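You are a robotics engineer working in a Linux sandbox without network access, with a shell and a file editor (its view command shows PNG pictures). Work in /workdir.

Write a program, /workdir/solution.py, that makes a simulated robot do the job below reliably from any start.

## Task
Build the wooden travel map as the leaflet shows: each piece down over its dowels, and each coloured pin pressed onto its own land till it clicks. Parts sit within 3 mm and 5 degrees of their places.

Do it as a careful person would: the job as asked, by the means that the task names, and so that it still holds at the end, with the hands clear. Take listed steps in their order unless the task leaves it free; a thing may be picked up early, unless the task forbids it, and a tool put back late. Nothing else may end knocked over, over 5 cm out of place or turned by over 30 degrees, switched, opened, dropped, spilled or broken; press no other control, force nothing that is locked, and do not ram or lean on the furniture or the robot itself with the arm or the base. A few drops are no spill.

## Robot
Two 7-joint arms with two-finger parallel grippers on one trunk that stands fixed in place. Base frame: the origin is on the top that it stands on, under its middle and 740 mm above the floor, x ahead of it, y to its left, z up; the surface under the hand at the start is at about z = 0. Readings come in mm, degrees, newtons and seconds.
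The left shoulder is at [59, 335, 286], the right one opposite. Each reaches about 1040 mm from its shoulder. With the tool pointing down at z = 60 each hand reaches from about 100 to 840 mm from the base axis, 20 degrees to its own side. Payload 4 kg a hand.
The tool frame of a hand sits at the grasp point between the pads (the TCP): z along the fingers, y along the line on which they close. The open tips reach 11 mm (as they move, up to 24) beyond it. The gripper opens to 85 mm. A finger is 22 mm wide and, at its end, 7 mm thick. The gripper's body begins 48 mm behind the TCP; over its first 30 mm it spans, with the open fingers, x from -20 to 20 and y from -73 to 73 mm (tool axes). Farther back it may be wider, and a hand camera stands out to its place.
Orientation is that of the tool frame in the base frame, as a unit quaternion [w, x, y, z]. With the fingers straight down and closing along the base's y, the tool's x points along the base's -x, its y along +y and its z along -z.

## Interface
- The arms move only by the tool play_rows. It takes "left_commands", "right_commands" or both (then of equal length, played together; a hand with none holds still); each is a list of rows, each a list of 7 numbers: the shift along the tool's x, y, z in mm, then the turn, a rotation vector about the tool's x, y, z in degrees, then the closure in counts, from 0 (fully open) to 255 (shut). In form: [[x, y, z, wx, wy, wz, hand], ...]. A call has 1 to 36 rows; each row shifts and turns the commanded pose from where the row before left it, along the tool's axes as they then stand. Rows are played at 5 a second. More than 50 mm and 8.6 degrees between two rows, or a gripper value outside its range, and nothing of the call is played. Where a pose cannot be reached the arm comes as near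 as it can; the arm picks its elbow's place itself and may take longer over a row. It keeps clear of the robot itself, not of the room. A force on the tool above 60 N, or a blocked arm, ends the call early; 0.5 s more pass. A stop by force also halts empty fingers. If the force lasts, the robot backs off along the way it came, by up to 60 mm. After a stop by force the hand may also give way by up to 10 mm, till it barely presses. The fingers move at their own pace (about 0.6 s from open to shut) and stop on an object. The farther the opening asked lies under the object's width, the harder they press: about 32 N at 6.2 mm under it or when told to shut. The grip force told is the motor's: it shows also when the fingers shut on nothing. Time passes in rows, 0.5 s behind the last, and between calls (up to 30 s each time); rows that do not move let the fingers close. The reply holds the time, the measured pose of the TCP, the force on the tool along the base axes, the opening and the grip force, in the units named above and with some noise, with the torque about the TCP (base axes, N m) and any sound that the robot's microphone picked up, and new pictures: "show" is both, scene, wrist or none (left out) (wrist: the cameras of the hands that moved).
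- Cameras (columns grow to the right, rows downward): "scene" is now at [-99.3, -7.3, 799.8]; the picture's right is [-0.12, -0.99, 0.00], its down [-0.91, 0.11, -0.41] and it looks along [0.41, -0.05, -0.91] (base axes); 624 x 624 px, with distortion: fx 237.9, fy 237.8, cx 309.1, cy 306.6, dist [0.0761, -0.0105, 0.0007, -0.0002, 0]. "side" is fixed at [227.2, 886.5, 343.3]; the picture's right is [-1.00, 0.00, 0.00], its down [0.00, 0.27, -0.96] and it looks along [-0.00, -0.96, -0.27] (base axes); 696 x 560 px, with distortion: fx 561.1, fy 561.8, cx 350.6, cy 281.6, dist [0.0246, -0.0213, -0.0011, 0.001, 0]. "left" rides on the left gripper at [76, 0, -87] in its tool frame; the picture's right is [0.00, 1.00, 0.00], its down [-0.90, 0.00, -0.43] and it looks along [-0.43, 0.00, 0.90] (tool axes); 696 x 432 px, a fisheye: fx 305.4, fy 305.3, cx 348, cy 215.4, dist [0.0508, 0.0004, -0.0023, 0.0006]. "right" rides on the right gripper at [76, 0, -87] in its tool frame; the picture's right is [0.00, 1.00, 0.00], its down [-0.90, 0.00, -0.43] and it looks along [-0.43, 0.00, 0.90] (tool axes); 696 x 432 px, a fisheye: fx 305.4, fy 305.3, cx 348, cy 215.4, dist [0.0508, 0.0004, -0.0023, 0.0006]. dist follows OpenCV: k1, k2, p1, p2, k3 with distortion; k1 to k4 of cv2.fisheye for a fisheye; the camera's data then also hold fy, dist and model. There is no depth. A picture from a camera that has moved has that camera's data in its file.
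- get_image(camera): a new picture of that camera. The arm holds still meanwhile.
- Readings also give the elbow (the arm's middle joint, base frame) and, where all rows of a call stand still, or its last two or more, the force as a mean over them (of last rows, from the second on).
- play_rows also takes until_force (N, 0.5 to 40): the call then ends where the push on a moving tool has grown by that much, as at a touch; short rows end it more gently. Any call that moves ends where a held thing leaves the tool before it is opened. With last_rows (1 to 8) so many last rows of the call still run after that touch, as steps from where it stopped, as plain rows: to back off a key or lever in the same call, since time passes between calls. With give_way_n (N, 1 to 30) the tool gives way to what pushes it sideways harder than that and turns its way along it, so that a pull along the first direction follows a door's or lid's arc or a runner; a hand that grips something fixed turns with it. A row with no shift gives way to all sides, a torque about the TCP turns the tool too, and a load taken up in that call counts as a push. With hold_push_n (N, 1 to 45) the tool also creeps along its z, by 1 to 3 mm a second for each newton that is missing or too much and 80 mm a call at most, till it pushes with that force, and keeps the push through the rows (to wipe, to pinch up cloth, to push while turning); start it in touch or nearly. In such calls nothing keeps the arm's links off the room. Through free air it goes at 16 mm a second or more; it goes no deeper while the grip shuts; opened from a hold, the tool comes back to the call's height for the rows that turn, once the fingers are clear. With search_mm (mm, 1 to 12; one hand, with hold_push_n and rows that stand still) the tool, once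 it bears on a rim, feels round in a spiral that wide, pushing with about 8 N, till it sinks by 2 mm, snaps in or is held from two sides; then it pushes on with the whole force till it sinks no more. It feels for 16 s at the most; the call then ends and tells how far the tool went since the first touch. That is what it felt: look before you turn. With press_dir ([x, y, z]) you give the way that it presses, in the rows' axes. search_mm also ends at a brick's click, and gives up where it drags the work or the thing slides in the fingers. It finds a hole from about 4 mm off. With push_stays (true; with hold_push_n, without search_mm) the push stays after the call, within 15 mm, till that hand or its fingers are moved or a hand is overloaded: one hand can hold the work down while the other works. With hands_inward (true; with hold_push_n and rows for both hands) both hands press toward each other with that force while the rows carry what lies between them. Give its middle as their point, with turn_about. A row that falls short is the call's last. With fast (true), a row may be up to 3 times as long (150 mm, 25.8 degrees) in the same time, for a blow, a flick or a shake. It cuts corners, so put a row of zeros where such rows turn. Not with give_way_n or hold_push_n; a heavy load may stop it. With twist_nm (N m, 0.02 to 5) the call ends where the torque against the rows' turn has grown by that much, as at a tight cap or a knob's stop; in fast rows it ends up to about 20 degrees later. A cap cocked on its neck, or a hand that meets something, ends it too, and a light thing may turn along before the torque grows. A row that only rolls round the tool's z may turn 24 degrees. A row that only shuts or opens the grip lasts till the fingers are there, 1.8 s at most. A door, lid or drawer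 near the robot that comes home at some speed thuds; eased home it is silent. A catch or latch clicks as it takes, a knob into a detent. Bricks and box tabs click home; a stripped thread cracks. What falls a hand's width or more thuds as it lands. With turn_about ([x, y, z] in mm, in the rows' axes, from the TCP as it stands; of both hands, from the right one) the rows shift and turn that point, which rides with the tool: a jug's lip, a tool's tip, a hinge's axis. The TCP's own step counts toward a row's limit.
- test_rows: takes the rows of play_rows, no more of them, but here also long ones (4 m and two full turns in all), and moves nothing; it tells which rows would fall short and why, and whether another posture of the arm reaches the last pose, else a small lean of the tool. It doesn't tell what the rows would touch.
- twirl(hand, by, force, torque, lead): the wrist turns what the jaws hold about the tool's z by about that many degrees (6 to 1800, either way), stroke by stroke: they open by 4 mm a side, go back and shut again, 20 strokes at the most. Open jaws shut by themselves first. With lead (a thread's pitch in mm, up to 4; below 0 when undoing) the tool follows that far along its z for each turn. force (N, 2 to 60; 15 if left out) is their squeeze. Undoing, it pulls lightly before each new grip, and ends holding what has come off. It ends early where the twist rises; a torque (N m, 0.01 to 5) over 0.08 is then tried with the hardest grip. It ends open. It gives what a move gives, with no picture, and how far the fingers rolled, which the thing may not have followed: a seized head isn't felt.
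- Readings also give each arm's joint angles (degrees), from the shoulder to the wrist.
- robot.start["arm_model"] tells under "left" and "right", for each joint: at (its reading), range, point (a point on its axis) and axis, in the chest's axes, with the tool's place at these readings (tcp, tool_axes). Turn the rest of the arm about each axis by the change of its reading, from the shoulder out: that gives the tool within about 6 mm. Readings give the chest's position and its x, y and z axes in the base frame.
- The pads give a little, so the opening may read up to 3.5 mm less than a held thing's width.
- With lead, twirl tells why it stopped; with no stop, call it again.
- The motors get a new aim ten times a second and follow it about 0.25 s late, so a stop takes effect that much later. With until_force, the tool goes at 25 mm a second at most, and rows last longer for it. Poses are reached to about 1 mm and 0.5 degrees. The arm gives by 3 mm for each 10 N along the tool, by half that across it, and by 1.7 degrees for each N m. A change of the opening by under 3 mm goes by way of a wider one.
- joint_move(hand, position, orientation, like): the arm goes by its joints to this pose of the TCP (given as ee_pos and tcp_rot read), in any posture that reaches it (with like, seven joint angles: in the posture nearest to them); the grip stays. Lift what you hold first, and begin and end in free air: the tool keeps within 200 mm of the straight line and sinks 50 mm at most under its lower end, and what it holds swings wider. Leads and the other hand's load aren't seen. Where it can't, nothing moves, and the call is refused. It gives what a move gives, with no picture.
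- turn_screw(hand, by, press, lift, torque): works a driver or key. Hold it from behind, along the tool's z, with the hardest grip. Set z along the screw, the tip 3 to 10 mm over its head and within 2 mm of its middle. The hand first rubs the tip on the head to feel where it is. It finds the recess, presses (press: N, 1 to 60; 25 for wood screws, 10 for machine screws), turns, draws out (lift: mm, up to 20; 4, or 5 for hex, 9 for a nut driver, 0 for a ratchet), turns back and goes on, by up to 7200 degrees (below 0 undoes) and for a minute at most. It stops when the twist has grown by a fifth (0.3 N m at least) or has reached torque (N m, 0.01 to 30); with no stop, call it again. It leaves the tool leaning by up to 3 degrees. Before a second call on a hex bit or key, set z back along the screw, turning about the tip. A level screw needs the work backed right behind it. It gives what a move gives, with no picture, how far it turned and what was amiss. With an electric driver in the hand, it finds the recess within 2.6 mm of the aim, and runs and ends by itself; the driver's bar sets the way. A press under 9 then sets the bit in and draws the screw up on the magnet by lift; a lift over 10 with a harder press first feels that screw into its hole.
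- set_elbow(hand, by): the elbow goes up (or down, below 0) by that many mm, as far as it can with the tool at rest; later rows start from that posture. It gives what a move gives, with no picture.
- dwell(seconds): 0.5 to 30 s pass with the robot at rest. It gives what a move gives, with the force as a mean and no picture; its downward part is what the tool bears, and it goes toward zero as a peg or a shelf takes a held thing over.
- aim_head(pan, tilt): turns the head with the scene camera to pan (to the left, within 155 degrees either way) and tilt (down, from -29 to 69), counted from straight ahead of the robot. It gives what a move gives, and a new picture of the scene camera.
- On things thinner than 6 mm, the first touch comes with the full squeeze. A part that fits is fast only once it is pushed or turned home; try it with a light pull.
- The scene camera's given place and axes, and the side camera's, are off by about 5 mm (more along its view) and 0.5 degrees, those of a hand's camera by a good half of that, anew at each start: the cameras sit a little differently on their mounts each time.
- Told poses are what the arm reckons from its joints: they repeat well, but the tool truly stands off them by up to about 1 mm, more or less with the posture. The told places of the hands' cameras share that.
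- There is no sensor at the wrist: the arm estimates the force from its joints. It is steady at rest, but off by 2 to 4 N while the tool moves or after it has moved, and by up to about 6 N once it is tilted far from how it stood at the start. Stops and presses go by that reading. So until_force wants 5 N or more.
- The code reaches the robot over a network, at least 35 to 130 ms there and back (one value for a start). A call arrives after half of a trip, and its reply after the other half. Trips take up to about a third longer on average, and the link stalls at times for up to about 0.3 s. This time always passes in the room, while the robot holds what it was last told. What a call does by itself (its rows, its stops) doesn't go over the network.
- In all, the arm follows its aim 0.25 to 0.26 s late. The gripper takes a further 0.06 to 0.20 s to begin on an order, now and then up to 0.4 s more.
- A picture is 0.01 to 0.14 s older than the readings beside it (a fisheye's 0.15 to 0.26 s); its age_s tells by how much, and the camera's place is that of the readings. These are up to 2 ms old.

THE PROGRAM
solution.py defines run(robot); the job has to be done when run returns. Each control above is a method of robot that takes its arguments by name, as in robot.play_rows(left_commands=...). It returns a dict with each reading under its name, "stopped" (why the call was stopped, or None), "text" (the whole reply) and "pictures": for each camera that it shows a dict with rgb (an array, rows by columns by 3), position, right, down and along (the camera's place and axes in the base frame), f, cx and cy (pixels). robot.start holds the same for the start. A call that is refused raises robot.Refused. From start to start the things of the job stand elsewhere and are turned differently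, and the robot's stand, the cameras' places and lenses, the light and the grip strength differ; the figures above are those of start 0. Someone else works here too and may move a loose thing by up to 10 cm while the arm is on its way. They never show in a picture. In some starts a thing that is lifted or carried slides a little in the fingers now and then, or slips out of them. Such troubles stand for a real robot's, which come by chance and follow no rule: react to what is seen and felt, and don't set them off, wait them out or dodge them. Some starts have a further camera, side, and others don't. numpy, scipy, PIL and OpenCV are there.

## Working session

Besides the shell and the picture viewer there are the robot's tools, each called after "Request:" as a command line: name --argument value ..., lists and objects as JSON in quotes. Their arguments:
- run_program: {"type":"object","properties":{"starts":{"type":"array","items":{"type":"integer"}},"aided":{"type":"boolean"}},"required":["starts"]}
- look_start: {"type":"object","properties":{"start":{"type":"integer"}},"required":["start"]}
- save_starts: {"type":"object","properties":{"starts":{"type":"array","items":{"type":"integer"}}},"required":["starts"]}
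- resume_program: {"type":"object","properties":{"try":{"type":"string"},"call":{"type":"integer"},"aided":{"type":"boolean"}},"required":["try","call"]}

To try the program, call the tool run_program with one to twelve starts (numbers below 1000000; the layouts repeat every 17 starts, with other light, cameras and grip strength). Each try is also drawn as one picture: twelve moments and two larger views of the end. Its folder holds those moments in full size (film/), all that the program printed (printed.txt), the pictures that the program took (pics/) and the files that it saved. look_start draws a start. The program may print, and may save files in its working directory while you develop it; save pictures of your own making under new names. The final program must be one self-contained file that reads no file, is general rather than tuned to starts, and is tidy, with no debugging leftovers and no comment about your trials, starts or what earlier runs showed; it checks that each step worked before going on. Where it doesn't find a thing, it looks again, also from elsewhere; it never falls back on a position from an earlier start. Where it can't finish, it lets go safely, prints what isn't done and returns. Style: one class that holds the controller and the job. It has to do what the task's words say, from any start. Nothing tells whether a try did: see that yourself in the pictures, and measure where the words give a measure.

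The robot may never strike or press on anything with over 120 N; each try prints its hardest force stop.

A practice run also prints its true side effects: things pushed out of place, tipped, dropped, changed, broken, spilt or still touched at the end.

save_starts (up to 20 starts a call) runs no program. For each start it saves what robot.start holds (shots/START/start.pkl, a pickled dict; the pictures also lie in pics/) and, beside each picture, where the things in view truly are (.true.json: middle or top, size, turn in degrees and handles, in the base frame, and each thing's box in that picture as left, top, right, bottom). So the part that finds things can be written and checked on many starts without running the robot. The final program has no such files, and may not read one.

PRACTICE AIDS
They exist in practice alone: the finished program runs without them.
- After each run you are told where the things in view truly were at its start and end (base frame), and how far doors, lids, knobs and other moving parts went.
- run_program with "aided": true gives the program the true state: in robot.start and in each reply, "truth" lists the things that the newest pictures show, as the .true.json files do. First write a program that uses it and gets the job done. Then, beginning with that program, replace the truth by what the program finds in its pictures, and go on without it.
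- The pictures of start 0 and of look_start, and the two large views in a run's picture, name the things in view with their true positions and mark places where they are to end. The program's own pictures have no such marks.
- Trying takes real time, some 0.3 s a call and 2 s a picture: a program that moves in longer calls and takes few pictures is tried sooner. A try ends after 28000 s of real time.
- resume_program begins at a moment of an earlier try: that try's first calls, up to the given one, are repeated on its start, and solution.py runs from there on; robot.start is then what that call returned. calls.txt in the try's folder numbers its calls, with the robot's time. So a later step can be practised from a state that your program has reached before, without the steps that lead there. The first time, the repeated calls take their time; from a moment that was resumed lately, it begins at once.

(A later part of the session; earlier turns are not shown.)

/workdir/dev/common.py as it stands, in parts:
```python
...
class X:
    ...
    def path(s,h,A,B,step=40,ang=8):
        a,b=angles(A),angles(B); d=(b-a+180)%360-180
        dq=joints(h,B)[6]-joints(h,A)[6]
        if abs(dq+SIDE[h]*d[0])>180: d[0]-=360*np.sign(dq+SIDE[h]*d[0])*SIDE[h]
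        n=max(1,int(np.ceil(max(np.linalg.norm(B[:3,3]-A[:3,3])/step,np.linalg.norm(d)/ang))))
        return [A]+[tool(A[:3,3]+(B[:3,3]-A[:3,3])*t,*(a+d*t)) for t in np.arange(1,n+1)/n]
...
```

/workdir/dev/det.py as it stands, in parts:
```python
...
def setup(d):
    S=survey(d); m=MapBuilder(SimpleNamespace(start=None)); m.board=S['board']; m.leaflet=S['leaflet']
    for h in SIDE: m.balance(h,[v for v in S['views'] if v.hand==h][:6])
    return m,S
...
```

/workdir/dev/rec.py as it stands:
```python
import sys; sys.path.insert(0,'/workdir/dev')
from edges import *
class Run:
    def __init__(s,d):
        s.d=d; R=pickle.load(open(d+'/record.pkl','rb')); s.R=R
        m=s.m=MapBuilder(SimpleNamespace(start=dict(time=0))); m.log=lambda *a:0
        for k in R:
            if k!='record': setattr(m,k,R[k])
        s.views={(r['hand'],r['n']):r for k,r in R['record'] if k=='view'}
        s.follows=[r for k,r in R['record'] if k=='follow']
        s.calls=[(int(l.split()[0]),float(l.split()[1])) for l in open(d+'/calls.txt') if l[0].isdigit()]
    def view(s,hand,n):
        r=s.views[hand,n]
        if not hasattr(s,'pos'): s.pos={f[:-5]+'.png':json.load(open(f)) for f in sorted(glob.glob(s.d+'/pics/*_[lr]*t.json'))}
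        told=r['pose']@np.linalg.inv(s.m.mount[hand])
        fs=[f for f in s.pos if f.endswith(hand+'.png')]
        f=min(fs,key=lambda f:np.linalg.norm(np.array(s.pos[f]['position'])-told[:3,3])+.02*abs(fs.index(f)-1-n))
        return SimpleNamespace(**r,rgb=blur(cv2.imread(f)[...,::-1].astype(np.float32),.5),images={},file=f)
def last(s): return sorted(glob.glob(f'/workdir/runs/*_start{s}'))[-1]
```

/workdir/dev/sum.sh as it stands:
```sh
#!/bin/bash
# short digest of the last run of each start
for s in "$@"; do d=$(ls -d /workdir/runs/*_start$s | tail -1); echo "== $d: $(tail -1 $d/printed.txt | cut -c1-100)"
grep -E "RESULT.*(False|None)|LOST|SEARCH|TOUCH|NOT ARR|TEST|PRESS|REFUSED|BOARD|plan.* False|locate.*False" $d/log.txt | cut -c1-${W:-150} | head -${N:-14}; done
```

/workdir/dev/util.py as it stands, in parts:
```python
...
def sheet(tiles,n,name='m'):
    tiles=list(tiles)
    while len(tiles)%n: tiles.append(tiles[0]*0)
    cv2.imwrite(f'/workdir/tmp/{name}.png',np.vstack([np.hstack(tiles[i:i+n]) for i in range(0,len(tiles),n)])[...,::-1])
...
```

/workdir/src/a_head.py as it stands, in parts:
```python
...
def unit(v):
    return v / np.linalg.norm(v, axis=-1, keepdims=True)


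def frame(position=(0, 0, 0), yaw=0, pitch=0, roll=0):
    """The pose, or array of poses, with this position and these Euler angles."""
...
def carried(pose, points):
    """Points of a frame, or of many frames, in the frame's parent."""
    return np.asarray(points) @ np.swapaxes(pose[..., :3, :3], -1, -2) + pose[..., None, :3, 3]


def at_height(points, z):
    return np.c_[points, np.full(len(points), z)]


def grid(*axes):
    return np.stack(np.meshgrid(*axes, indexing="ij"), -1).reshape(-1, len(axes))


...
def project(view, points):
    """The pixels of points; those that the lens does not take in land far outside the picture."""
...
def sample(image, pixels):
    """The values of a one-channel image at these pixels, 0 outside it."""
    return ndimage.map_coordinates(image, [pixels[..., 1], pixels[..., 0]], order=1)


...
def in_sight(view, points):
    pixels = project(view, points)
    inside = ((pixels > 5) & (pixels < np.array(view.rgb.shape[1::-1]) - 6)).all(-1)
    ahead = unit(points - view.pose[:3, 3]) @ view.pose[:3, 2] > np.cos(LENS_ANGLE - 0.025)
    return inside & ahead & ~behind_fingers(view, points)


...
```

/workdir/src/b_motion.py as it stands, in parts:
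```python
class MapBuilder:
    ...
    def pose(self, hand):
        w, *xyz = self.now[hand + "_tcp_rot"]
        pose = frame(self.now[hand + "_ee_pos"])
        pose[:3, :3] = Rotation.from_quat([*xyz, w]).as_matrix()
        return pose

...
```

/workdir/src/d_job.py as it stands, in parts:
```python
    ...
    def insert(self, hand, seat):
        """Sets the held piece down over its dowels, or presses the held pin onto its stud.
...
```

Request:
run_program --starts '[21,23,27]'

```text
start 21: the program ran to its end; ended at 787 s after 431 calls; force stops 0; side effects: none; picture: runs/011_start21/film.png
truly, at the start (base frame, mm): map board middle [405.0, 99.0, 12.0], turned -92.0 degrees; north america piece middle [348.0, -218.0, 15.0], turned -178.0 degrees; south america piece middle [189.0, -351.0, 15.0], turned -52.0 degrees; greenland piece middle [502.0, -179.0, 15.0], turned 124.0 degrees; europe piece middle [280.0, 362.0, 15.0], turned -162.0 degrees; africa piece middle [265.0, 478.0, 15.0], turned 46.0 degrees; asia piece middle [440.0, 472.0, 15.0], turned -72.0 degrees; australia piece middle [547.0, -339.0, 15.0], turned 128.0 degrees; compass rose middle [226.0, -202.0, 11.0], turned -153.0 degrees; red map pin middle [140.0, 125.0, 14.0], turned 11.0 degrees; yellow map pin middle [113.0, -29.0, 14.0], turned -22.0 degrees; white map pin middle [138.0, 45.0, 14.0], turned 12.0 degrees; blue map pin middle [214.0, -111.0, 14.0], turned 19.0 degrees; green map pin middle [123.0, 87.0, 14.0], turned -24.0 degrees; orange map pin middle [62.0, -112.0, 14.0], turned 124.0 degrees; purple map pin middle [129.0, -97.0, 14.0], turned 118.0 degrees
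truly, at the end (base frame, mm): map board middle [405.0, 99.0, 12.0], turned -92.0 degrees; north america piece middle [448.0, 223.0, 30.0], turned -92.0 degrees; south america piece middle [351.0, 166.0, 30.0], turned -92.0 degrees; greenland piece middle [491.0, 142.0, 30.0], turned -92.0 degrees; europe piece middle [462.0, 70.0, 30.0], turned -92.0 degrees; africa piece middle [381.0, 79.0, 30.0], turned -92.0 degrees; asia piece middle [441.0, -15.0, 30.0], turned -92.0 degrees; australia piece middle [339.0, -53.0, 30.0], turned -92.0 degrees; compass rose middle [358.0, 246.0, 26.0], turned -93.0 degrees; red map pin middle [447.0, 212.0, 50.0], turned 6.0 degrees; yellow map pin middle [366.0, 162.0, 50.0], turned 24.0 degrees; white map pin middle [490.0, 140.0, 50.0], turned 15.0 degrees; blue map pin middle [463.0, 63.0, 50.0], turned 19.0 degrees; green map pin middle [394.0, 72.0, 50.0], turned -23.0 degrees; orange map pin middle [447.0, -14.0, 50.0], turned 121.0 degrees; purple map pin middle [339.0, -53.0, 50.0], turned 121.0 degrees
The map is built.

start 23: the program ran to its end; ended at 1074 s after 453 calls; force stops 0; side effects: none; picture: runs/011_start23/film.png
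truly, at the start (base frame, mm): map board middle [390.0, 60.0, 12.0], turned -82.0 degrees; north america piece middle [32.0, -148.0, 15.0], turned -32.0 degrees; south america piece middle [244.0, -243.0, 15.0], turned -143.0 degrees; greenland piece middle [479.0, -388.0, 15.0], turned -152.0 degrees; europe piece middle [117.0, 235.0, 15.0], turned -80.0 degrees; africa piece middle [221.0, 456.0, 15.0], turned -1.0 degrees; asia piece middle [453.0, 363.0, 15.0], turned -19.0 degrees; australia piece middle [237.0, -373.0, 15.0], turned -95.0 degrees; compass rose middle [612.0, -204.0, 11.0], turned -77.0 degrees; red map pin middle [14.0, 239.0, 14.0], turned 28.0 degrees; yellow map pin middle [144.0, 64.0, 14.0], turned 74.0 degrees; white map pin middle [145.0, -32.0, 14.0], turned 115.0 degrees; blue map pin middle [192.0, 294.0, 14.0], turned -8.0 degrees; green map pin middle [78.0, 101.0, 14.0], turned 136.0 degrees; orange map pin middle [302.0, 322.0, 14.0], turned -154.0 degrees; purple map pin middle [144.0, 9.0, 14.0], turned 111.0 degrees
truly, at the end (base frame, mm): map board middle [390.0, 60.0, 12.0], turned -82.0 degrees; north america piece middle [412.0, 189.0, 30.0], turned -82.0 degrees; south america piece middle [324.0, 116.0, 30.0], turned -83.0 degrees; greenland piece middle [467.0, 117.0, 30.0], turned -83.0 degrees; europe piece middle [450.0, 41.0, 30.0], turned -83.0 degrees; africa piece middle [369.0, 35.0, 30.0], turned -83.0 degrees; asia piece middle [444.0, -48.0, 30.0], turned -82.0 degrees; australia piece middle [351.0, -102.0, 30.0], turned -82.0 degrees; compass rose middle [318.0, 196.0, 26.0], turned -83.0 degrees; red map pin middle [412.0, 177.0, 50.0], turned 28.0 degrees; yellow map pin middle [339.0, 114.0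, 50.0], turned 77.0 degrees; white map pin middle [467.0, 114.0, 50.0], turned 115.0 degrees; blue map pin middle [192.0, 294.0, 14.0], turned -8.0 degrees; green map pin middle [248.0, 32.0, 9.0], turned 174.0 degrees; orange map pin middle [302.0, 322.0, 14.0], turned -154.0 degrees; purple map pin middle [144.0, 9.0, 14.0], turned 111.0 degrees
Not done: green, blue, orange, purple

start 27: the program ran to its end; ended at 645 s after 350 calls; force stops 0; side effects: none; picture: runs/011_start27/film.png
truly, at the start (base frame, mm): map board middle [425.0, 0.0, 12.0], turned -90.0 degrees; north america piece middle [189.0, -283.0, 15.0], turned 2.0 degrees; south america piece middle [456.0, -496.0, 15.0], turned 50.0 degrees; greenland piece middle [325.0, -357.0, 15.0], turned -75.0 degrees; europe piece middle [136.0, 62.0, 15.0], turned 66.0 degrees; africa piece middle [177.0, 423.0, 15.0], turned -180.0 degrees; asia piece middle [473.0, 407.0, 15.0], turned 65.0 degrees; australia piece middle [375.0, -272.0, 15.0], turned -105.0 degrees; compass rose middle [496.0, -328.0, 11.0], turned -175.0 degrees; red map pin middle [255.0, -146.0, 20.0], turned 86.0 degrees; yellow map pin middle [218.0, 91.0, 9.0], turned 96.0 degrees; white map pin middle [282.0, 150.0, 9.0], turned 76.0 degrees; blue map pin middle [298.0, 245.0, 14.0], turned -139.0 degrees; green map pin middle [343.0, 289.0, 14.0], turned 33.0 degrees; orange map pin middle [147.0, -93.0, 14.0], turned -54.0 degrees; purple map pin middle [242.0, -194.0, 14.0], turned 13.0 degrees
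truly, at the end (base frame, mm): map board middle [425.0, 0.0, 12.0], turned -90.0 degrees; north america piece middle [464.0, 126.0, 30.0], turned -90.0 degrees; south america piece middle [369.0, 64.0, 30.0], turned -89.0 degrees; greenland piece middle [509.0, 47.0, 30.0], turned -91.0 degrees; europe piece middle [484.0, -27.0, 30.0], turned -90.0 degrees; africa piece middle [400.0, -21.0, 30.0], turned -90.0 degrees; asia piece middle [465.0, -114.0, 30.0], turned -90.0 degrees; australia piece middle [365.0, -155.0, 30.0], turned -90.0 degrees; compass rose middle [373.0, 146.0, 26.0], turned -90.0 degrees; red map pin middle [463.0, 114.0, 50.0], turned 86.0 degrees; yellow map pin middle [384.0, 61.0, 50.0], turned 84.0 degrees; white map pin middle [509.0, 45.0, 50.0], turned 30.0 degrees; blue map pin middle [485.0, -34.0, 50.0], turned -142.0 degrees; green map pin middle [414.0, -27.0, 50.0], turned 32.0 degrees; orange map pin middle [471.0, -113.0, 50.0], turned -50.0 degrees; purple map pin middle [365.0, -155.0, 50.0], turned 9.0 degrees
The map is built.
```

```bash
cd /workdir; dev/sum.sh 21 27; sed -n '/plan green/,$p' runs/011_start23/log.txt | grep -vE "align|locate (white|red|yellow|blue|orange|purple|N|S|G|E|A|c)|try [^g]" | cut -c1-135 | head -30; for s in 21 27; do grep -E "^ *[0-9]+ lower" runs/011_start$s/log.txt | tail -8 | cut -c1-90; done
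```

```text
== /workdir/runs/011_start21: The map is built.
  155 RESULT Greenland False 154.8
  180 LOST Greenland stopped in row 10 (right hand): the held thing left the tool; the commanded pose is now the measured one [526.6 -53.9  90.4]
  180 NOT ARRIVED Greenland stopped in row 10 (right hand): the held thing left the tool; the commanded pose is now the measured one
  183 RESULT Greenland False 183.3
  307 LOST Africa stopped in row 5 (left hand): the held thing left the tool; the commanded pose is now the measured one [266.3 495.2  93.4]
  310 RESULT Africa False 310.1
  366 LOST South America stopped in row 3 (left hand): the held thing left the tool; the commanded pose is now the measured one [ 219.7 -308.9   92.1]
  366 NOT ARRIVED South America stopped in row 3 (left hand): the held thing left the tool; the commanded pose is now the measured one
  370 RESULT South America False 369.7
  636 BOARD [406.    99.37  14.81] 11
  636 RESULT blue False 636.3
  711 BOARD [406.    98.93  14.81] 13
  779 BOARD [405.65  99.33  14.81] 15
== /workdir/runs/011_start27: The map is built.
  398 RESULT white False 397.9
  430 PRESS white False 0.74
  616 locate purple 0.5 False
  616 BOARD [426.02   0.76  14.96] 14
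  627 PRESS purple False 0.57
  639 BOARD [425.73   0.45  14.96] 15
  470 plan green right 0.02 True [  78.81  101.12   32.74 -165.53    0.      0.  ] [ 382.18   30.47   69.27 -162.45   -0.02    0.17]
  473 follow green 1.0 [ 0.44  0.44  0.22 -0.   -0.   -0.  ] 0.99
  478 grip green 18.9 [-0.08 -0.84  0.24 -0.01  0.12  0.23]
  484 LOST green stopped in row 12 (right hand): the held thing left the tool; the commanded pose is now the measured one [327.5  42.6 
  484 NOT ARRIVED green stopped in row 12 (right hand): the held thing left the tool; the commanded pose is now the measured one
  484 RESULT green False 483.5
  506   try green False [0.78 0.62 0.54] [248.24  26.47 -14.54] 1.0
  506   try green True [0.99 0.96 1.  ] [243.36  44.82   1.45] 0.21
  506   try green True [0.75 0.73 0.8 ] [246.77  18.74   1.06] 0.17
  506 locate green 0.95 [243.36  44.82   1.45]
  506 plan green right 104.58 True [ 251.29   14.39   19.78 -255.38  -57.77    0.  ] [ 371.77   34.77   70.28 -202.4    20.09    0.15]
  506 RESULT green False 505.8
  526   try green False [0.77 0.68 0.59] [249.2   27.86 -11.79] 1.0
  526   try green True [1. 1. 1.] [245.13  45.4    5.93] 0.22
  526   try green True [0.79 0.74 0.77] [251.42  19.96   7.99] 0.14
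  526 locate green 0.97 [245.13  45.4    5.93]
  526 plan green right 104.93 True [ 252.33   14.81   24.4  -256.77  -57.55    0.  ] [ 371.77   34.78   70.33 -202.4    20.09    0.15]
  526 RESULT green False 525.6
  545   try green False [0.76 0.54 0.59] [249.6   27.53 -11.22] 1.0
  545   try green True [1.   0.96 1.  ] [245.42  45.18   4.35] 0.24
  545   try green True [0.78 0.76 0.76] [251.51  19.93   4.8 ] 0.22
  545 locate green 0.96 [245.42  45.18   4.35]
  545 plan green right 104.95 True [ 252.46   14.74   23.66 -256.99  -56.14    0.  ] [ 371.77   34.78   70.62 -202.4    20.09    0.15]
  545 RESULT green False 545.4
  568   try green False [0.76 0.53 0.6 ] [249.37  27.42 -10.8 ] 1.0
  568   try green True [1.   0.99 0.99] [245.16  45.49   6.09] 0.14
  568   try green True [0.77 0.79 0.81] [251.29  19.76   7.14] 0.13
  568 locate green 0.96 [245.16  45.49   6.09]
  568 plan green right 105.13 True [ 252.35   14.63   21.87 -256.89  -61.89    0.  ] [ 371.87   34.73   69.26 -202.4    20.09    0.15]
  568 RESULT green False 567.5
  526 lower -1.59 False True [-1.  -2.7  8.3] [1.  0.6]
  558 lower 0.73 True True [-0.2  0.   3. ] [-0.3 -0.3]
  587 lower -1.82 False True [-2.9 -2.6 11.2] [-0.1  0.7]
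  621 lower -0.49 False False [1.1 0.8 5. ] [ 0.2 -0.7]
  673 lower -1.27 False True [-1.4  1.  11.2] [ 0.3 -0.2]
  697 lower -0.29 True True [0.7 0.5 0.6] [ 0.7 -1.1]
  736 lower 0.72 True False [-1.3  1.2  0.3] [0.2 0.6]
  764 lower -0.61 False True [-0.2  3.9 12.4] [ 0.4 -1.3]
  429 lower 0.04 False False [-2.   1.6 12.8] [ 1.  -1.6]
  454 lower -0.8 True True [0.1 0.7 2.4] [ 0.6 -0.4]
  486 lower -1.23 False True [-2.2 -1.9 11.7] [0.9 0.4]
  513 lower -0.69 False True [-0.6  2.5 13.7] [ 0.2 -0.6]
  546 lower -2.24 False True [-3.6 -0.8 10.5] [0.2 0.3]
  578 lower -1.49 False True [-2.1  3.3 12.7] [ 0.7 -0.5]
  601 lower -1.67 False True [-1.4  1.  10.8] [ 0.2 -0.3]
  626 lower 0.17 False False [-1.   2.3 12.9] [ 0.9 -0.6]
```

View /workdir/runs/011_start23/film.png

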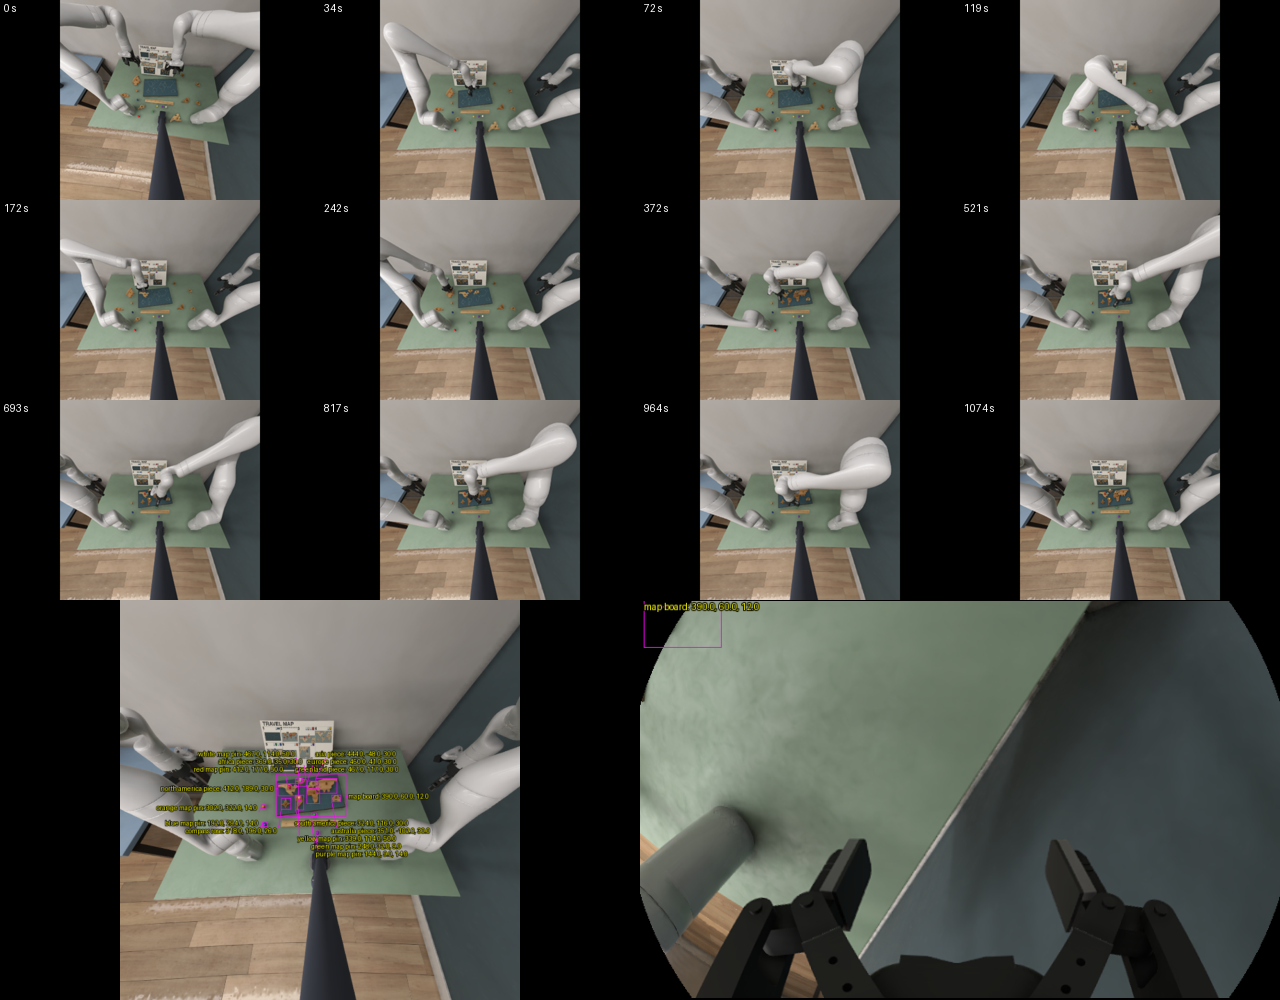

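```bash
cd /workdir && python3 - <<'E'
import sys; sys.path.insert(0,'/workdir/dev')
from rec import *
tiles=[]
for d in sorted(glob.glob('/workdir/runs/00[67]_*')):
    m,S=setup(d); B=m.board['left']
    if B[0,1]<0: B=B@frame(yaw=180)
    ys,xs=np.arange(-105,-215,-.4),np.arange(-240,240,.4); g=grid(ys,xs)[:,::-1]; P=carried(B,at_height(g,-9))
    best=np.full(len(P),-1.); img=np.zeros((len(P),3))
    for v in S['views']:
        t=v.pose[:3,3]-P; q=unit(t)[:,2]**4/np.linalg.norm(t,axis=1)*in_sight(v,P); k=q>best; px=project(v,P[k])
        img[k]=np.stack([sample(c,px) for c in np.moveaxis(v.rgb,-1,0)],-1)*110/np.median(v.rgb[:200,:,1]); best[k]=q[k]
    tiles.append(img.reshape(len(ys),-1,3).clip(0,255).astype(np.uint8))
sheet(tiles[:4],1)
E
```

```text
(no output)
```

View /workdir/tmp/m.png

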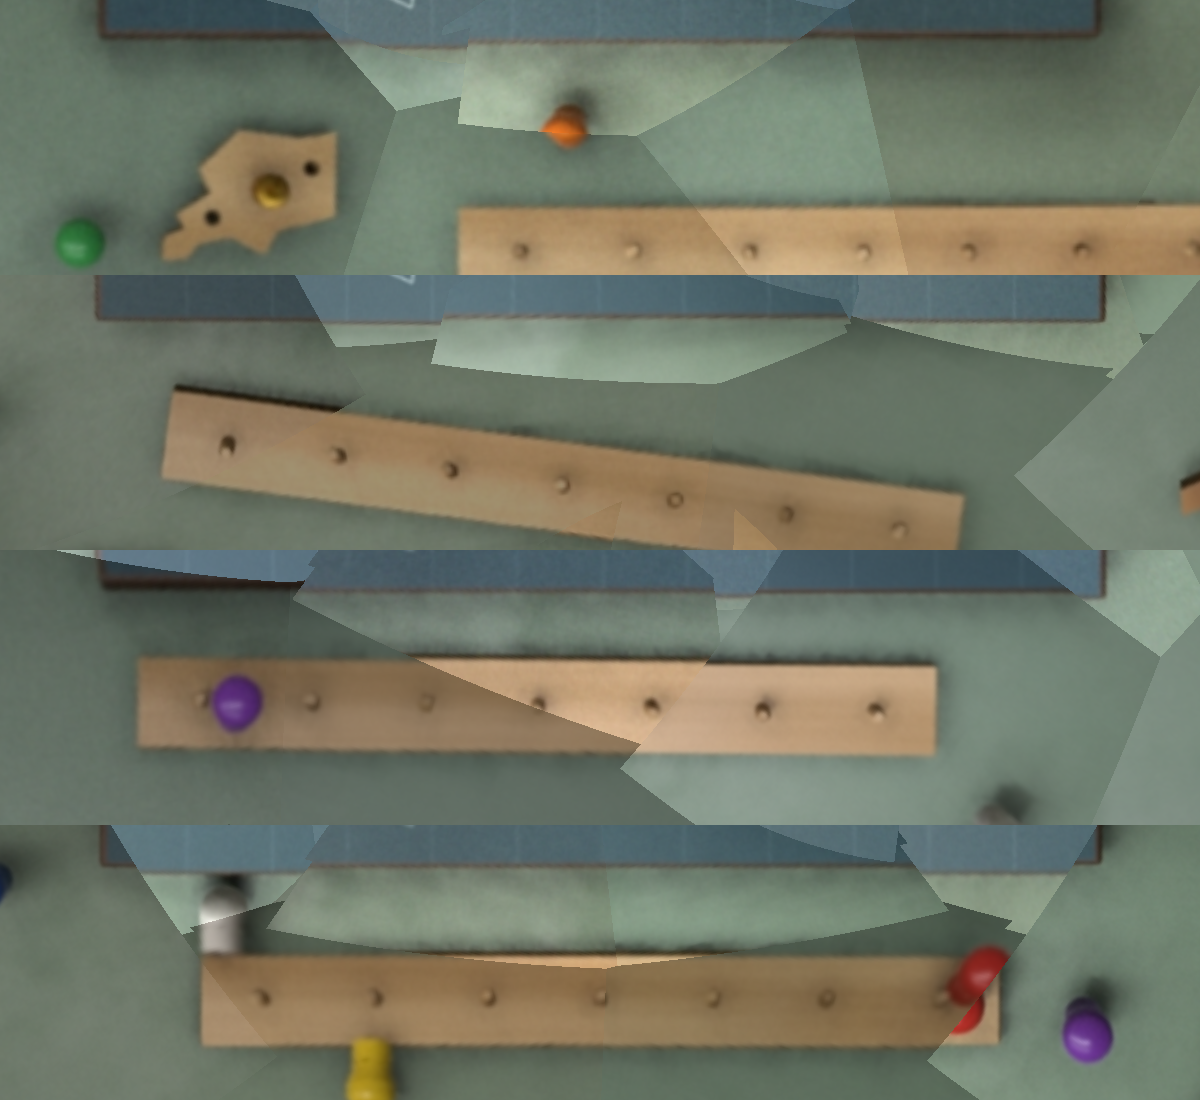

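```bash
cd /workdir && wc -l src/* && cat src/a_head.py
```

```text
  347 src/a_head.py
  283 src/b_motion.py
  166 src/c_parts.py
  399 src/d_job.py
   33 src/lands.txt
   23 src/t_dev.py
   14 src/t_push.py
   23 src/t_survey.py
 1288 total
"""Builds the wooden travel map: eight pieces down over their dowels, then seven pins onto their lands.

Lengths are in mm, angles in degrees. A pose is a 4 x 4 matrix in the base frame.
"""
from types import SimpleNamespace

import cv2
import numpy as np
from scipy import ndimage
from scipy.optimize import least_squares
from scipy.spatial.transform import Rotation

# The kit. The board's frame lies in the middle of its face, x to the east and y to the north.
# Each land lists its knob, its two holes and then its outline, clockwise.
#LANDS
# The pins in the leaflet's order, each with its land.
PINS = {"white": "Greenland", "red": "North America", "yellow": "South America", "green": "Africa",
        "blue": "Europe", "orange": "Asia", "purple": "Australia"}
BOARD_HALF, BOARD_TOP, DOWEL = np.array([200.0, 120.0]), 15.0, 8.0
PRINT_SCALE, PRINT_SHIFT = np.array([0.9858, 0.9829]), np.array([0.17, 0.08])
PIECE_TOP, GRIP_HEIGHT, KNOB_TOP, STUD_TOP, HOLE_RADIUS, KNOB_RADIUS = 9.0, 16.5, 21.0, 29.0, 3.1, 6.0
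PIN_TOP, HEAD_HEIGHT, HEAD_RADIUS, FOOT_RADIUS, PIN_LYING = 28.0, 21.0, 9.5, 7.0, 83.0
# A pin's profile: radius, height, and the angle by which its surface faces up.
PIN_PROFILE = np.array([(6.7, 0, -90), (7, 0.3, 0), (7, 10, 0), (7.3, 13, -14), (8.1, 15.3, -21), (9, 17.5, -15),
                        (9.5, 21, 0), (9, 24, 23), (7.2, 26.4, 53), (4, 27.7, 78), (0, 28, 90)])
LEAFLET_WIDTH, LEAFLET_LENGTH, LEAFLET_LEAN = 425.0, 300.0, 30.0
# Colours as (log red/green, log blue/green) under white light; with each, the share of it that still counts.
HUES = {"red": (1.08, -0.06, 0.5), "yellow": (0.13, -1.19, 0.5), "green": (-0.75, -0.54, 0.5),
        "blue": (-0.47, 0.66, 0.5), "orange": (0.58, -0.82, 0.62), "purple": (0.61, 0.93, 0.5),
        "knob": (0.28, -1.1, 0.45)}
BOARD_HUE = np.array([-0.295, 0.12])
# By how many pixels a part looks wider than it is, in the image that shows it.
EDGE_BIAS = {**dict.fromkeys(LANDS, 0.25), **dict.fromkeys(PINS, -0.55), "white": 0.45, "light": 0.25}

# The robot.
SIDE, OTHER = {"left": 1, "right": -1}, {"left": "right", "right": "left"}
SHOULDER, UPPER_ARM, FOREARM, WRIST, SWIVEL = np.array([59.0, 335.0, 286.0]), 421.0, 314.5, 309.5, 15.0
FINGERS_DOWN = np.diag([-1.0, 1.0, -1.0])
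FINGER_TIP, MAX_ROWS, LENS_ANGLE = 23.6, 36, 1.115
OPEN, WIDE, HOVER = 34.0, 85.0, 75.0
YAWS, PITCHES = np.arange(0, 360, 10), np.arange(-60, 61, 10)
LOOKOUTS = np.array([(200, 40), (130, 170), (250, 320), (400, 120), (540, 330), (500, 540), (220, 520)])
WORKSPACE = np.array([745.0, 745.0])
TABLE_X, TABLE_Y = np.arange(0, 741, 5), np.arange(-700, 701, 5)
TABLE = np.stack(np.meshgrid(TABLE_X, TABLE_Y, 0, indexing="ij"), -1).reshape(-1, 3)


def unit(v):
    return v / np.linalg.norm(v, axis=-1, keepdims=True)


def frame(position=(0, 0, 0), yaw=0, pitch=0, roll=0):
    """The pose, or array of poses, with this position and these Euler angles."""
    position = np.asarray(position, float)
    angles = np.stack(np.broadcast_arrays(yaw, pitch, roll, position[..., 0])[:3], -1)
    pose = np.zeros(angles.shape[:-1] + (4, 4))
    matrices = Rotation.from_euler("ZYX", angles.reshape(-1, 3), degrees=True).as_matrix()
    pose[..., :3, :3] = matrices.reshape(angles.shape[:-1] + (3, 3))
    pose[..., :3, 3], pose[..., 3, 3] = position, 1
    return pose


def tool(point, yaw=0, pitch=0, roll=0, back=0):
    """A tool pose whose fingers point at a point from `back` before it. Pitch raises the camera."""
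    pose = frame(point, yaw, pitch, roll)
    pose[..., :3, :3] = pose[..., :3, :3] @ FINGERS_DOWN
    pose[..., :3, 3] -= pose[..., :3, 2] * np.asarray(back)[..., None]
    return pose


def step_pose(step):
    """The pose that a shift and a rotation vector stand for."""
    pose = frame(step[:3])
    pose[:3, :3] = Rotation.from_rotvec(step[3:6], degrees=True).as_matrix()
    return pose


def step_between(a, b):
    """The shift and rotation vector from pose a to pose b, in a's axes."""
    change = np.linalg.inv(a) @ b
    return np.r_[change[:3, 3], Rotation.from_matrix(change[:3, :3]).as_rotvec(degrees=True)]


def carried(pose, points):
    """Points of a frame, or of many frames, in the frame's parent."""
    return np.asarray(points) @ np.swapaxes(pose[..., :3, :3], -1, -2) + pose[..., None, :3, 3]


def at_height(points, z):
    return np.c_[points, np.full(len(points), z)]


def grid(*axes):
    return np.stack(np.meshgrid(*axes, indexing="ij"), -1).reshape(-1, len(axes))


def wrapped(angle):
    return (angle + 180) % 360 - 180


def angle_about(a, b, axis):
    return np.degrees(np.arctan2((np.cross(a, b) * axis).sum(-1), (a * b).sum(-1)))


def border(corners, spacing, trim=1.5):
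    """Points along a clockwise polygon, short of its corners, and their outward normals."""
    points, normals = [], []
    for a, b in zip(corners, np.roll(corners, -1, 0)):
        length = np.linalg.norm(b - a)
        along = np.linspace(trim, length - trim, max(2, round(length / spacing)))
        points.append(a + along[:, None] * (b - a) / length)
        normals.append(np.tile([a[1] - b[1], b[0] - a[0]], (len(along), 1)) / length)
    return np.vstack(points), np.vstack(normals)


def piece_rim(name, spacing, eye=(0, 0, 1e3)):
    """Points and normals round a piece as it shows from an eye, or from many. Its frame lies under the knob."""
    points, normals = (at_height(part, 0) for part in border(np.subtract(LANDS[name][3:], LANDS[name][0]), spacing))
    turned_away = ((np.asarray(eye)[..., None, :] - points) * normals).sum(-1, keepdims=True) < 0
    return points + turned_away * (0, 0, PIECE_TOP), normals


def hole_rims(name):
    ring = frame(yaw=np.arange(0, 360, 24))[:, :2, 0]
    points = np.vstack([np.subtract(hole, LANDS[name][0]) + HOLE_RADIUS * ring for hole in LANDS[name][1:3]])
    return at_height(points, PIECE_TOP), at_height(np.vstack([-ring, -ring]), 0)


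def behind_ball(eye, points, height, radius):
    """Which points a ball on a part's axis hides."""
    toward, to_ball = unit(eye - points), (0, 0, height) - points
    return (np.linalg.norm(np.cross(to_ball, toward), axis=1) < radius) & ((to_ball * toward).sum(1) > radius / 2)


def pin_surface():
    """Points and normals all over a pin. Its frame lies under its foot."""
    lengths = np.r_[0, np.cumsum(np.linalg.norm(np.diff(PIN_PROFILE, axis=0) / (1.2, 1.2, 6), axis=1))]
    rings = np.array([np.interp(np.arange(lengths[-1]), lengths, column) for column in PIN_PROFILE.T])
    radius, z, slope = np.repeat(rings, 60, axis=1)
    outward = np.tile(frame(yaw=np.arange(0, 360, 6))[:, :2, 0], (rings.shape[1], 1))
    slope = np.radians(slope)
    return np.c_[outward * radius[:, None], z], np.c_[outward * np.cos(slope)[:, None], np.sin(slope)]


def through_pin(eye, points):
    """Which of the sight lines through these points meet a pin."""
    along = points[:, None] + np.arange(-28, 29)[:, None] * unit(eye - points)[:, None]
    radius = np.interp(along[..., 2], PIN_PROFILE[:, 1], PIN_PROFILE[:, 0], left=0)
    return (np.linalg.norm(along[..., :2], axis=-1) < radius).any(1)


def settled(name, pose):
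    """A part's pose, level if it nearly is. A pin's is turned about its own axis till its y axis is level."""
    (x, y, z), yaw = pose[:3, 2], np.arctan2(pose[1, 0], pose[0, 0])
    if z > 0.995:
        return backed(frame(middle(pose), np.degrees(yaw)), GRIP_HEIGHT)
    return frame(pose[:3, 3], *np.degrees([np.arctan2(y, x), np.arccos(z)])) if name in PINS else pose


def middle(pose):
    """Where a pin's middle is, or a piece's knob."""
    return carried(pose, [(0, 0, GRIP_HEIGHT)])[..., 0, :]


def extent(name):
    """How far a part reaches from the origin of its frame."""
    return PIN_TOP if name in PINS else np.linalg.norm(piece_rim(name, 10)[0][:, :2], axis=1).max()


def lifted(pose, height):
    return frame((0, 0, height)) @ pose


def backed(pose, distance):
    return pose @ frame((0, 0, -distance))


def posture(hand, pose):
    """The joint angles for a tool pose, the wrist's distance from the shoulder, and the upper arm's rise."""
    mirror, up = np.array([1, -SIDE[hand], 1]), np.array([0, 0, 1.0])
    x, z = pose[..., :3, 0] * mirror, pose[..., :3, 2] * mirror
    wrist = pose[..., :3, 3] * mirror - WRIST * z - SHOULDER * (1, -1, 1)
    reach = np.linalg.norm(wrist, axis=-1, keepdims=True)
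    outward = unit(np.cross(wrist, up))
    foot = np.clip((reach ** 2 + UPPER_ARM ** 2 - FOREARM ** 2) / (2 * reach), 0, UPPER_ARM - 1)
    lean = np.cross(outward, wrist / reach) * np.cos(np.radians(SWIVEL)) + outward * np.sin(np.radians(SWIVEL))
    elbow = wrist / reach * foot + lean * np.sqrt(UPPER_ARM ** 2 - foot ** 2)
    upper, fore = unit(elbow), unit(wrist - elbow)
    hinges = unit(np.cross(up, upper)), unit(np.cross(upper, fore)), unit(np.cross(fore, z))
    joints = [np.degrees(np.arctan2(upper[..., 1], upper[..., 0])), angle_about(up, upper, hinges[0]),
              -angle_about(hinges[0], hinges[1], upper), angle_about(upper, fore, hinges[1]),
              -angle_about(hinges[1], hinges[2], fore), angle_about(fore, z, hinges[2]),
              -angle_about(np.cross(hinges[2], z), -x, z)]
    rise = np.degrees(np.arcsin(wrist[..., 2:] / reach) + np.arccos(foot / UPPER_ARM))
    return np.stack(joints, -1), reach[..., 0], rise[..., 0]


def strain(hand, pose):
    """A cost that is 0 for easy postures, 1 at the arm's limits and steep beyond them."""
    joints, reach, rise = posture(hand, pose)
    bend, roll = joints[..., 5], joints[..., 6]
    margins = np.stack([(reach - 252) / 40, (726 - reach) / 40, (bend - 16) / 15, (112 - bend) / 15,
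                        (152 - roll) / 40, (roll + 160) / 40, (140 - abs(joints[..., 4])) / 30, (84 - rise) / 8])
    return (np.clip(1 - margins, 0, 1) ** 2 + 20 * np.clip(-margins, 0, None)).sum(0)


def hand_shape(opening):
    """Balls (x, y, z, radius) in the tool frame that cover the hand."""
    w = opening / 2
    half = [(x, w + 3.5, z, 3.6) for x in (-8, 0, 8) for z in (FINGER_TIP - 3.2, 12)]
    half += [(x, w + 8, z, 8) for x in (-5, 5) for z in (7, -5)]
    half += [(0, w + 10, -20, 19), (0, w / 2 + 32, -42, 22), (0, w / 3 + 36, -66, 24), (62, 26, -150, 27)]
    body = [(0, 0, -72, 30), (-28, 0, -100, 36), (5, 0, -112, 44), (56, 0, -108, 16), (85, 0, -99, 22)]
    body += [(0, 0, z, 50) for z in (-160, -210, -260, -310)]
    return np.vstack([half, np.array(half) * (1, -1, 1, 1), body])


def rod(a, b, radius):
    """An obstacle (pose, half sizes, rounding) round the line from a to b."""
    along = np.subtract(b, a)
    yaw, pitch = np.arctan2(along[1], along[0]), np.arctan2(np.hypot(*along[:2]), along[2])
    return frame(np.add(a, b) / 2, *np.degrees([yaw, pitch])), (0, 0, np.linalg.norm(along) / 2), radius


def clearance(poses, balls, obstacles):
    """The smallest gap between the balls, carried by each pose, and the obstacles."""
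    points = carried(poses, balls[:, :3])
    gap = (WORKSPACE - abs(points[..., :2])).min(-1)
    low, high = points.reshape(-1, 3).min(0), points.reshape(-1, 3).max(0)
    for pose, half, radius in obstacles:
        if np.linalg.norm(pose[:3, 3] - pose[:3, 3].clip(low, high)) > np.linalg.norm(half) + radius + 80:
            continue
        outside = abs((points - pose[:3, 3]) @ pose[:3, :3]) - half
        distance = np.linalg.norm(np.maximum(outside, 0), axis=-1) + np.minimum(outside.max(-1), 0)
        gap = np.minimum(gap, distance - radius)
    return (gap - balls[:, 3]).min(-1)


def project(view, points):
    """The pixels of points; those that the lens does not take in land far outside the picture."""
    x, y, z = np.moveaxis((points - view.pose[:3, 3]) @ view.pose[:3, :3], -1, 0)
    k, off = view.dist, np.hypot(x, y) + 1e-9
    angle = np.arctan2(off, z)
    if view.fisheye:
        gain = angle * np.polyval([k[3], k[2], k[1], k[0], 1], angle ** 2) / off
    else:
        gain = np.polyval([k[4], k[1], k[0], 1], np.tan(angle) ** 2) * np.tan(angle) / off
    pixels = np.stack([x * gain, y * gain], -1) * view.focal + view.centre
    return np.where((angle < LENS_ANGLE)[..., None], pixels, -1e3)


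def rays(view, pixels):
    """The directions in which a hand's camera sees these pixels."""
    flat = cv2.fisheye.undistortPoints(((pixels - view.centre) / view.focal)[None], np.eye(3), np.array(view.dist))[0]
    return unit(at_height(flat, 1)) @ view.pose[:3, :3].T


def sample(image, pixels):
    """The values of a one-channel image at these pixels, 0 outside it."""
    return ndimage.map_coordinates(image, [pixels[..., 1], pixels[..., 0]], order=1)


def blur(image, sigma):
    return cv2.GaussianBlur(image, (0, 0), sigma)


def match(view, image, plane, reach, points, weights, yaws, cell):
    """The pose in a plane, near its origin, at which weighted points gather the most of an image."""
    size = int(np.linalg.norm(points, axis=1).max() / cell) + 2
    free = int(reach / cell)
    ticks = np.arange(-size - free, size + free + 1) * cell
    flat = sample(image, project(view, carried(plane, at_height(grid(ticks, ticks), 0))))
    flat = blur(flat.reshape(len(ticks), -1).astype(np.float32), 0.7)
    best = (-np.inf, plane)
    for yaw in yaws:
        template = np.zeros((2 * size + 1,) * 2, np.float32)
        np.add.at(template, tuple(np.rint(points @ frame(yaw=yaw)[:2, :2].T / cell + size).astype(int).T), weights)
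        _, score, _, (j, i) = cv2.minMaxLoc(cv2.matchTemplate(flat, template, cv2.TM_CCORR))
        if score > best[0]:
            best = (score, plane @ frame(((i - free) * cell, (j - free) * cell, 0), yaw))
    return best


def behind_fingers(view, points):
    """Which points the hand's own fingers hide from its camera."""
    local = carried(np.linalg.inv(view.tool), np.vstack([points, view.pose[:3, 3]]))
    eye, rays = local[-1], local[:-1] - local[-1]
    hidden = np.zeros(len(points), bool)
    for face in (12, 0, -12):
        share = (face - eye[0]) / np.minimum(rays[:, 0], -1e-6)
        aside, z = abs(eye[1] + share * rays[:, 1]) - view.opening / 2, eye[2] + share * rays[:, 2]
        finger = (z < FINGER_TIP + 1.5) & (aside > -1.5) & (aside < 17)
        hidden |= (share < 1) & (finger | (z < -5) & (aside > -3) & (aside < 45) | (z < -45))
    return hidden


def in_sight(view, points):
    pixels = project(view, points)
    inside = ((pixels > 5) & (pixels < np.array(view.rgb.shape[1::-1]) - 6)).all(-1)
    ahead = unit(points - view.pose[:3, 3]) @ view.pose[:3, 2] > np.cos(LENS_ANGLE - 0.025)
    return inside & ahead & ~behind_fingers(view, points)


def find_edges(view, image, points, normals, reach, ridge=False):
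    """Follows each point's normal to the steepest fall of an image (or its crest).

    Gives the pixels found, the normals in the picture and how strong each find is.
    """
    pixels = project(view, points)
    along = unit(project(view, points + 0.1 * np.cross(normals, unit(points - view.pose[:3, 3]))) - pixels + 1e-12)
    across = along[:, ::-1] * (-1, 1)
    offsets = np.arange(-reach - 1, reach + 1.01, 0.25)
    lines = pixels[:, None] + across[:, None] * offsets[:, None]
    profile = sum(sample(image, lines + shift * along[:, None]) for shift in (-0.7, 0, 0.7)) / 3
    strength = ndimage.gaussian_filter1d(profile, 1.5 if ridge else 2.5, order=0 if ridge else 1, mode="nearest")
    strength = strength if ridge else -4 * strength
    top, each = strength[:, 3:-3].argmax(1) + 3, np.arange(len(points))
    before, peak, after = (strength[each, top + i] for i in (-1, 0, 1))
    offset = offsets[top] + 0.25 * np.clip((before - after) / (2 * (before - 2 * peak + after) - 1e-12), -1, 1)
    return pixels + across * offset[:, None], across, peak * (peak >= np.maximum(before, after))


def fit(measure, views, pose, slack, reaches, expected=None):
    """Moves a pose till a model's edges lie on those in the views.

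    measure(view, pose, reach) gives the model's points, their pixels, the normals in the picture, and which
    of them were found. slack is how far the pose may well lie from the expected one, along and about its
    axes; blur may swell the model a little. Gives the pose and, for each view, how many points agree and how many should.
    """
    expected, swell = pose if expected is None else expected, 0.0
    probes = [step_pose(step) for step in 0.01 * np.eye(6)]
    hold = 1 / np.square([*slack, 0.15])
    for reach in reaches:
        marks = [measure(view, pose, reach) for view in views]

        def misses(trial):
            return [((project(view, carried(trial, points)) - pixels) * across).sum(1)[found] + swell
                    for view, (points, pixels, across, found) in zip(views, marks)]

        for _ in range(4):
            miss = np.concatenate(misses(pose))
            slope = np.stack([(np.concatenate(misses(pose @ probe)) - miss) / 0.01 for probe in probes] + [0 * miss + 1], 1)
            weight = 1 / (1 + (miss / (0.3 * reach)) ** 2)
            pull = slope.T @ (weight * miss) + hold * np.r_[step_between(expected, pose), swell]
            step = -np.linalg.solve(slope.T @ (weight[:, None] * slope) + np.diag(hold), pull)
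            pose, swell = pose @ step_pose(step), swell + step[6]
    return pose, np.array([[(abs(miss) < 0.6 * reach).sum(), len(mark[0])] for miss, mark in zip(misses(pose), marks)])
```

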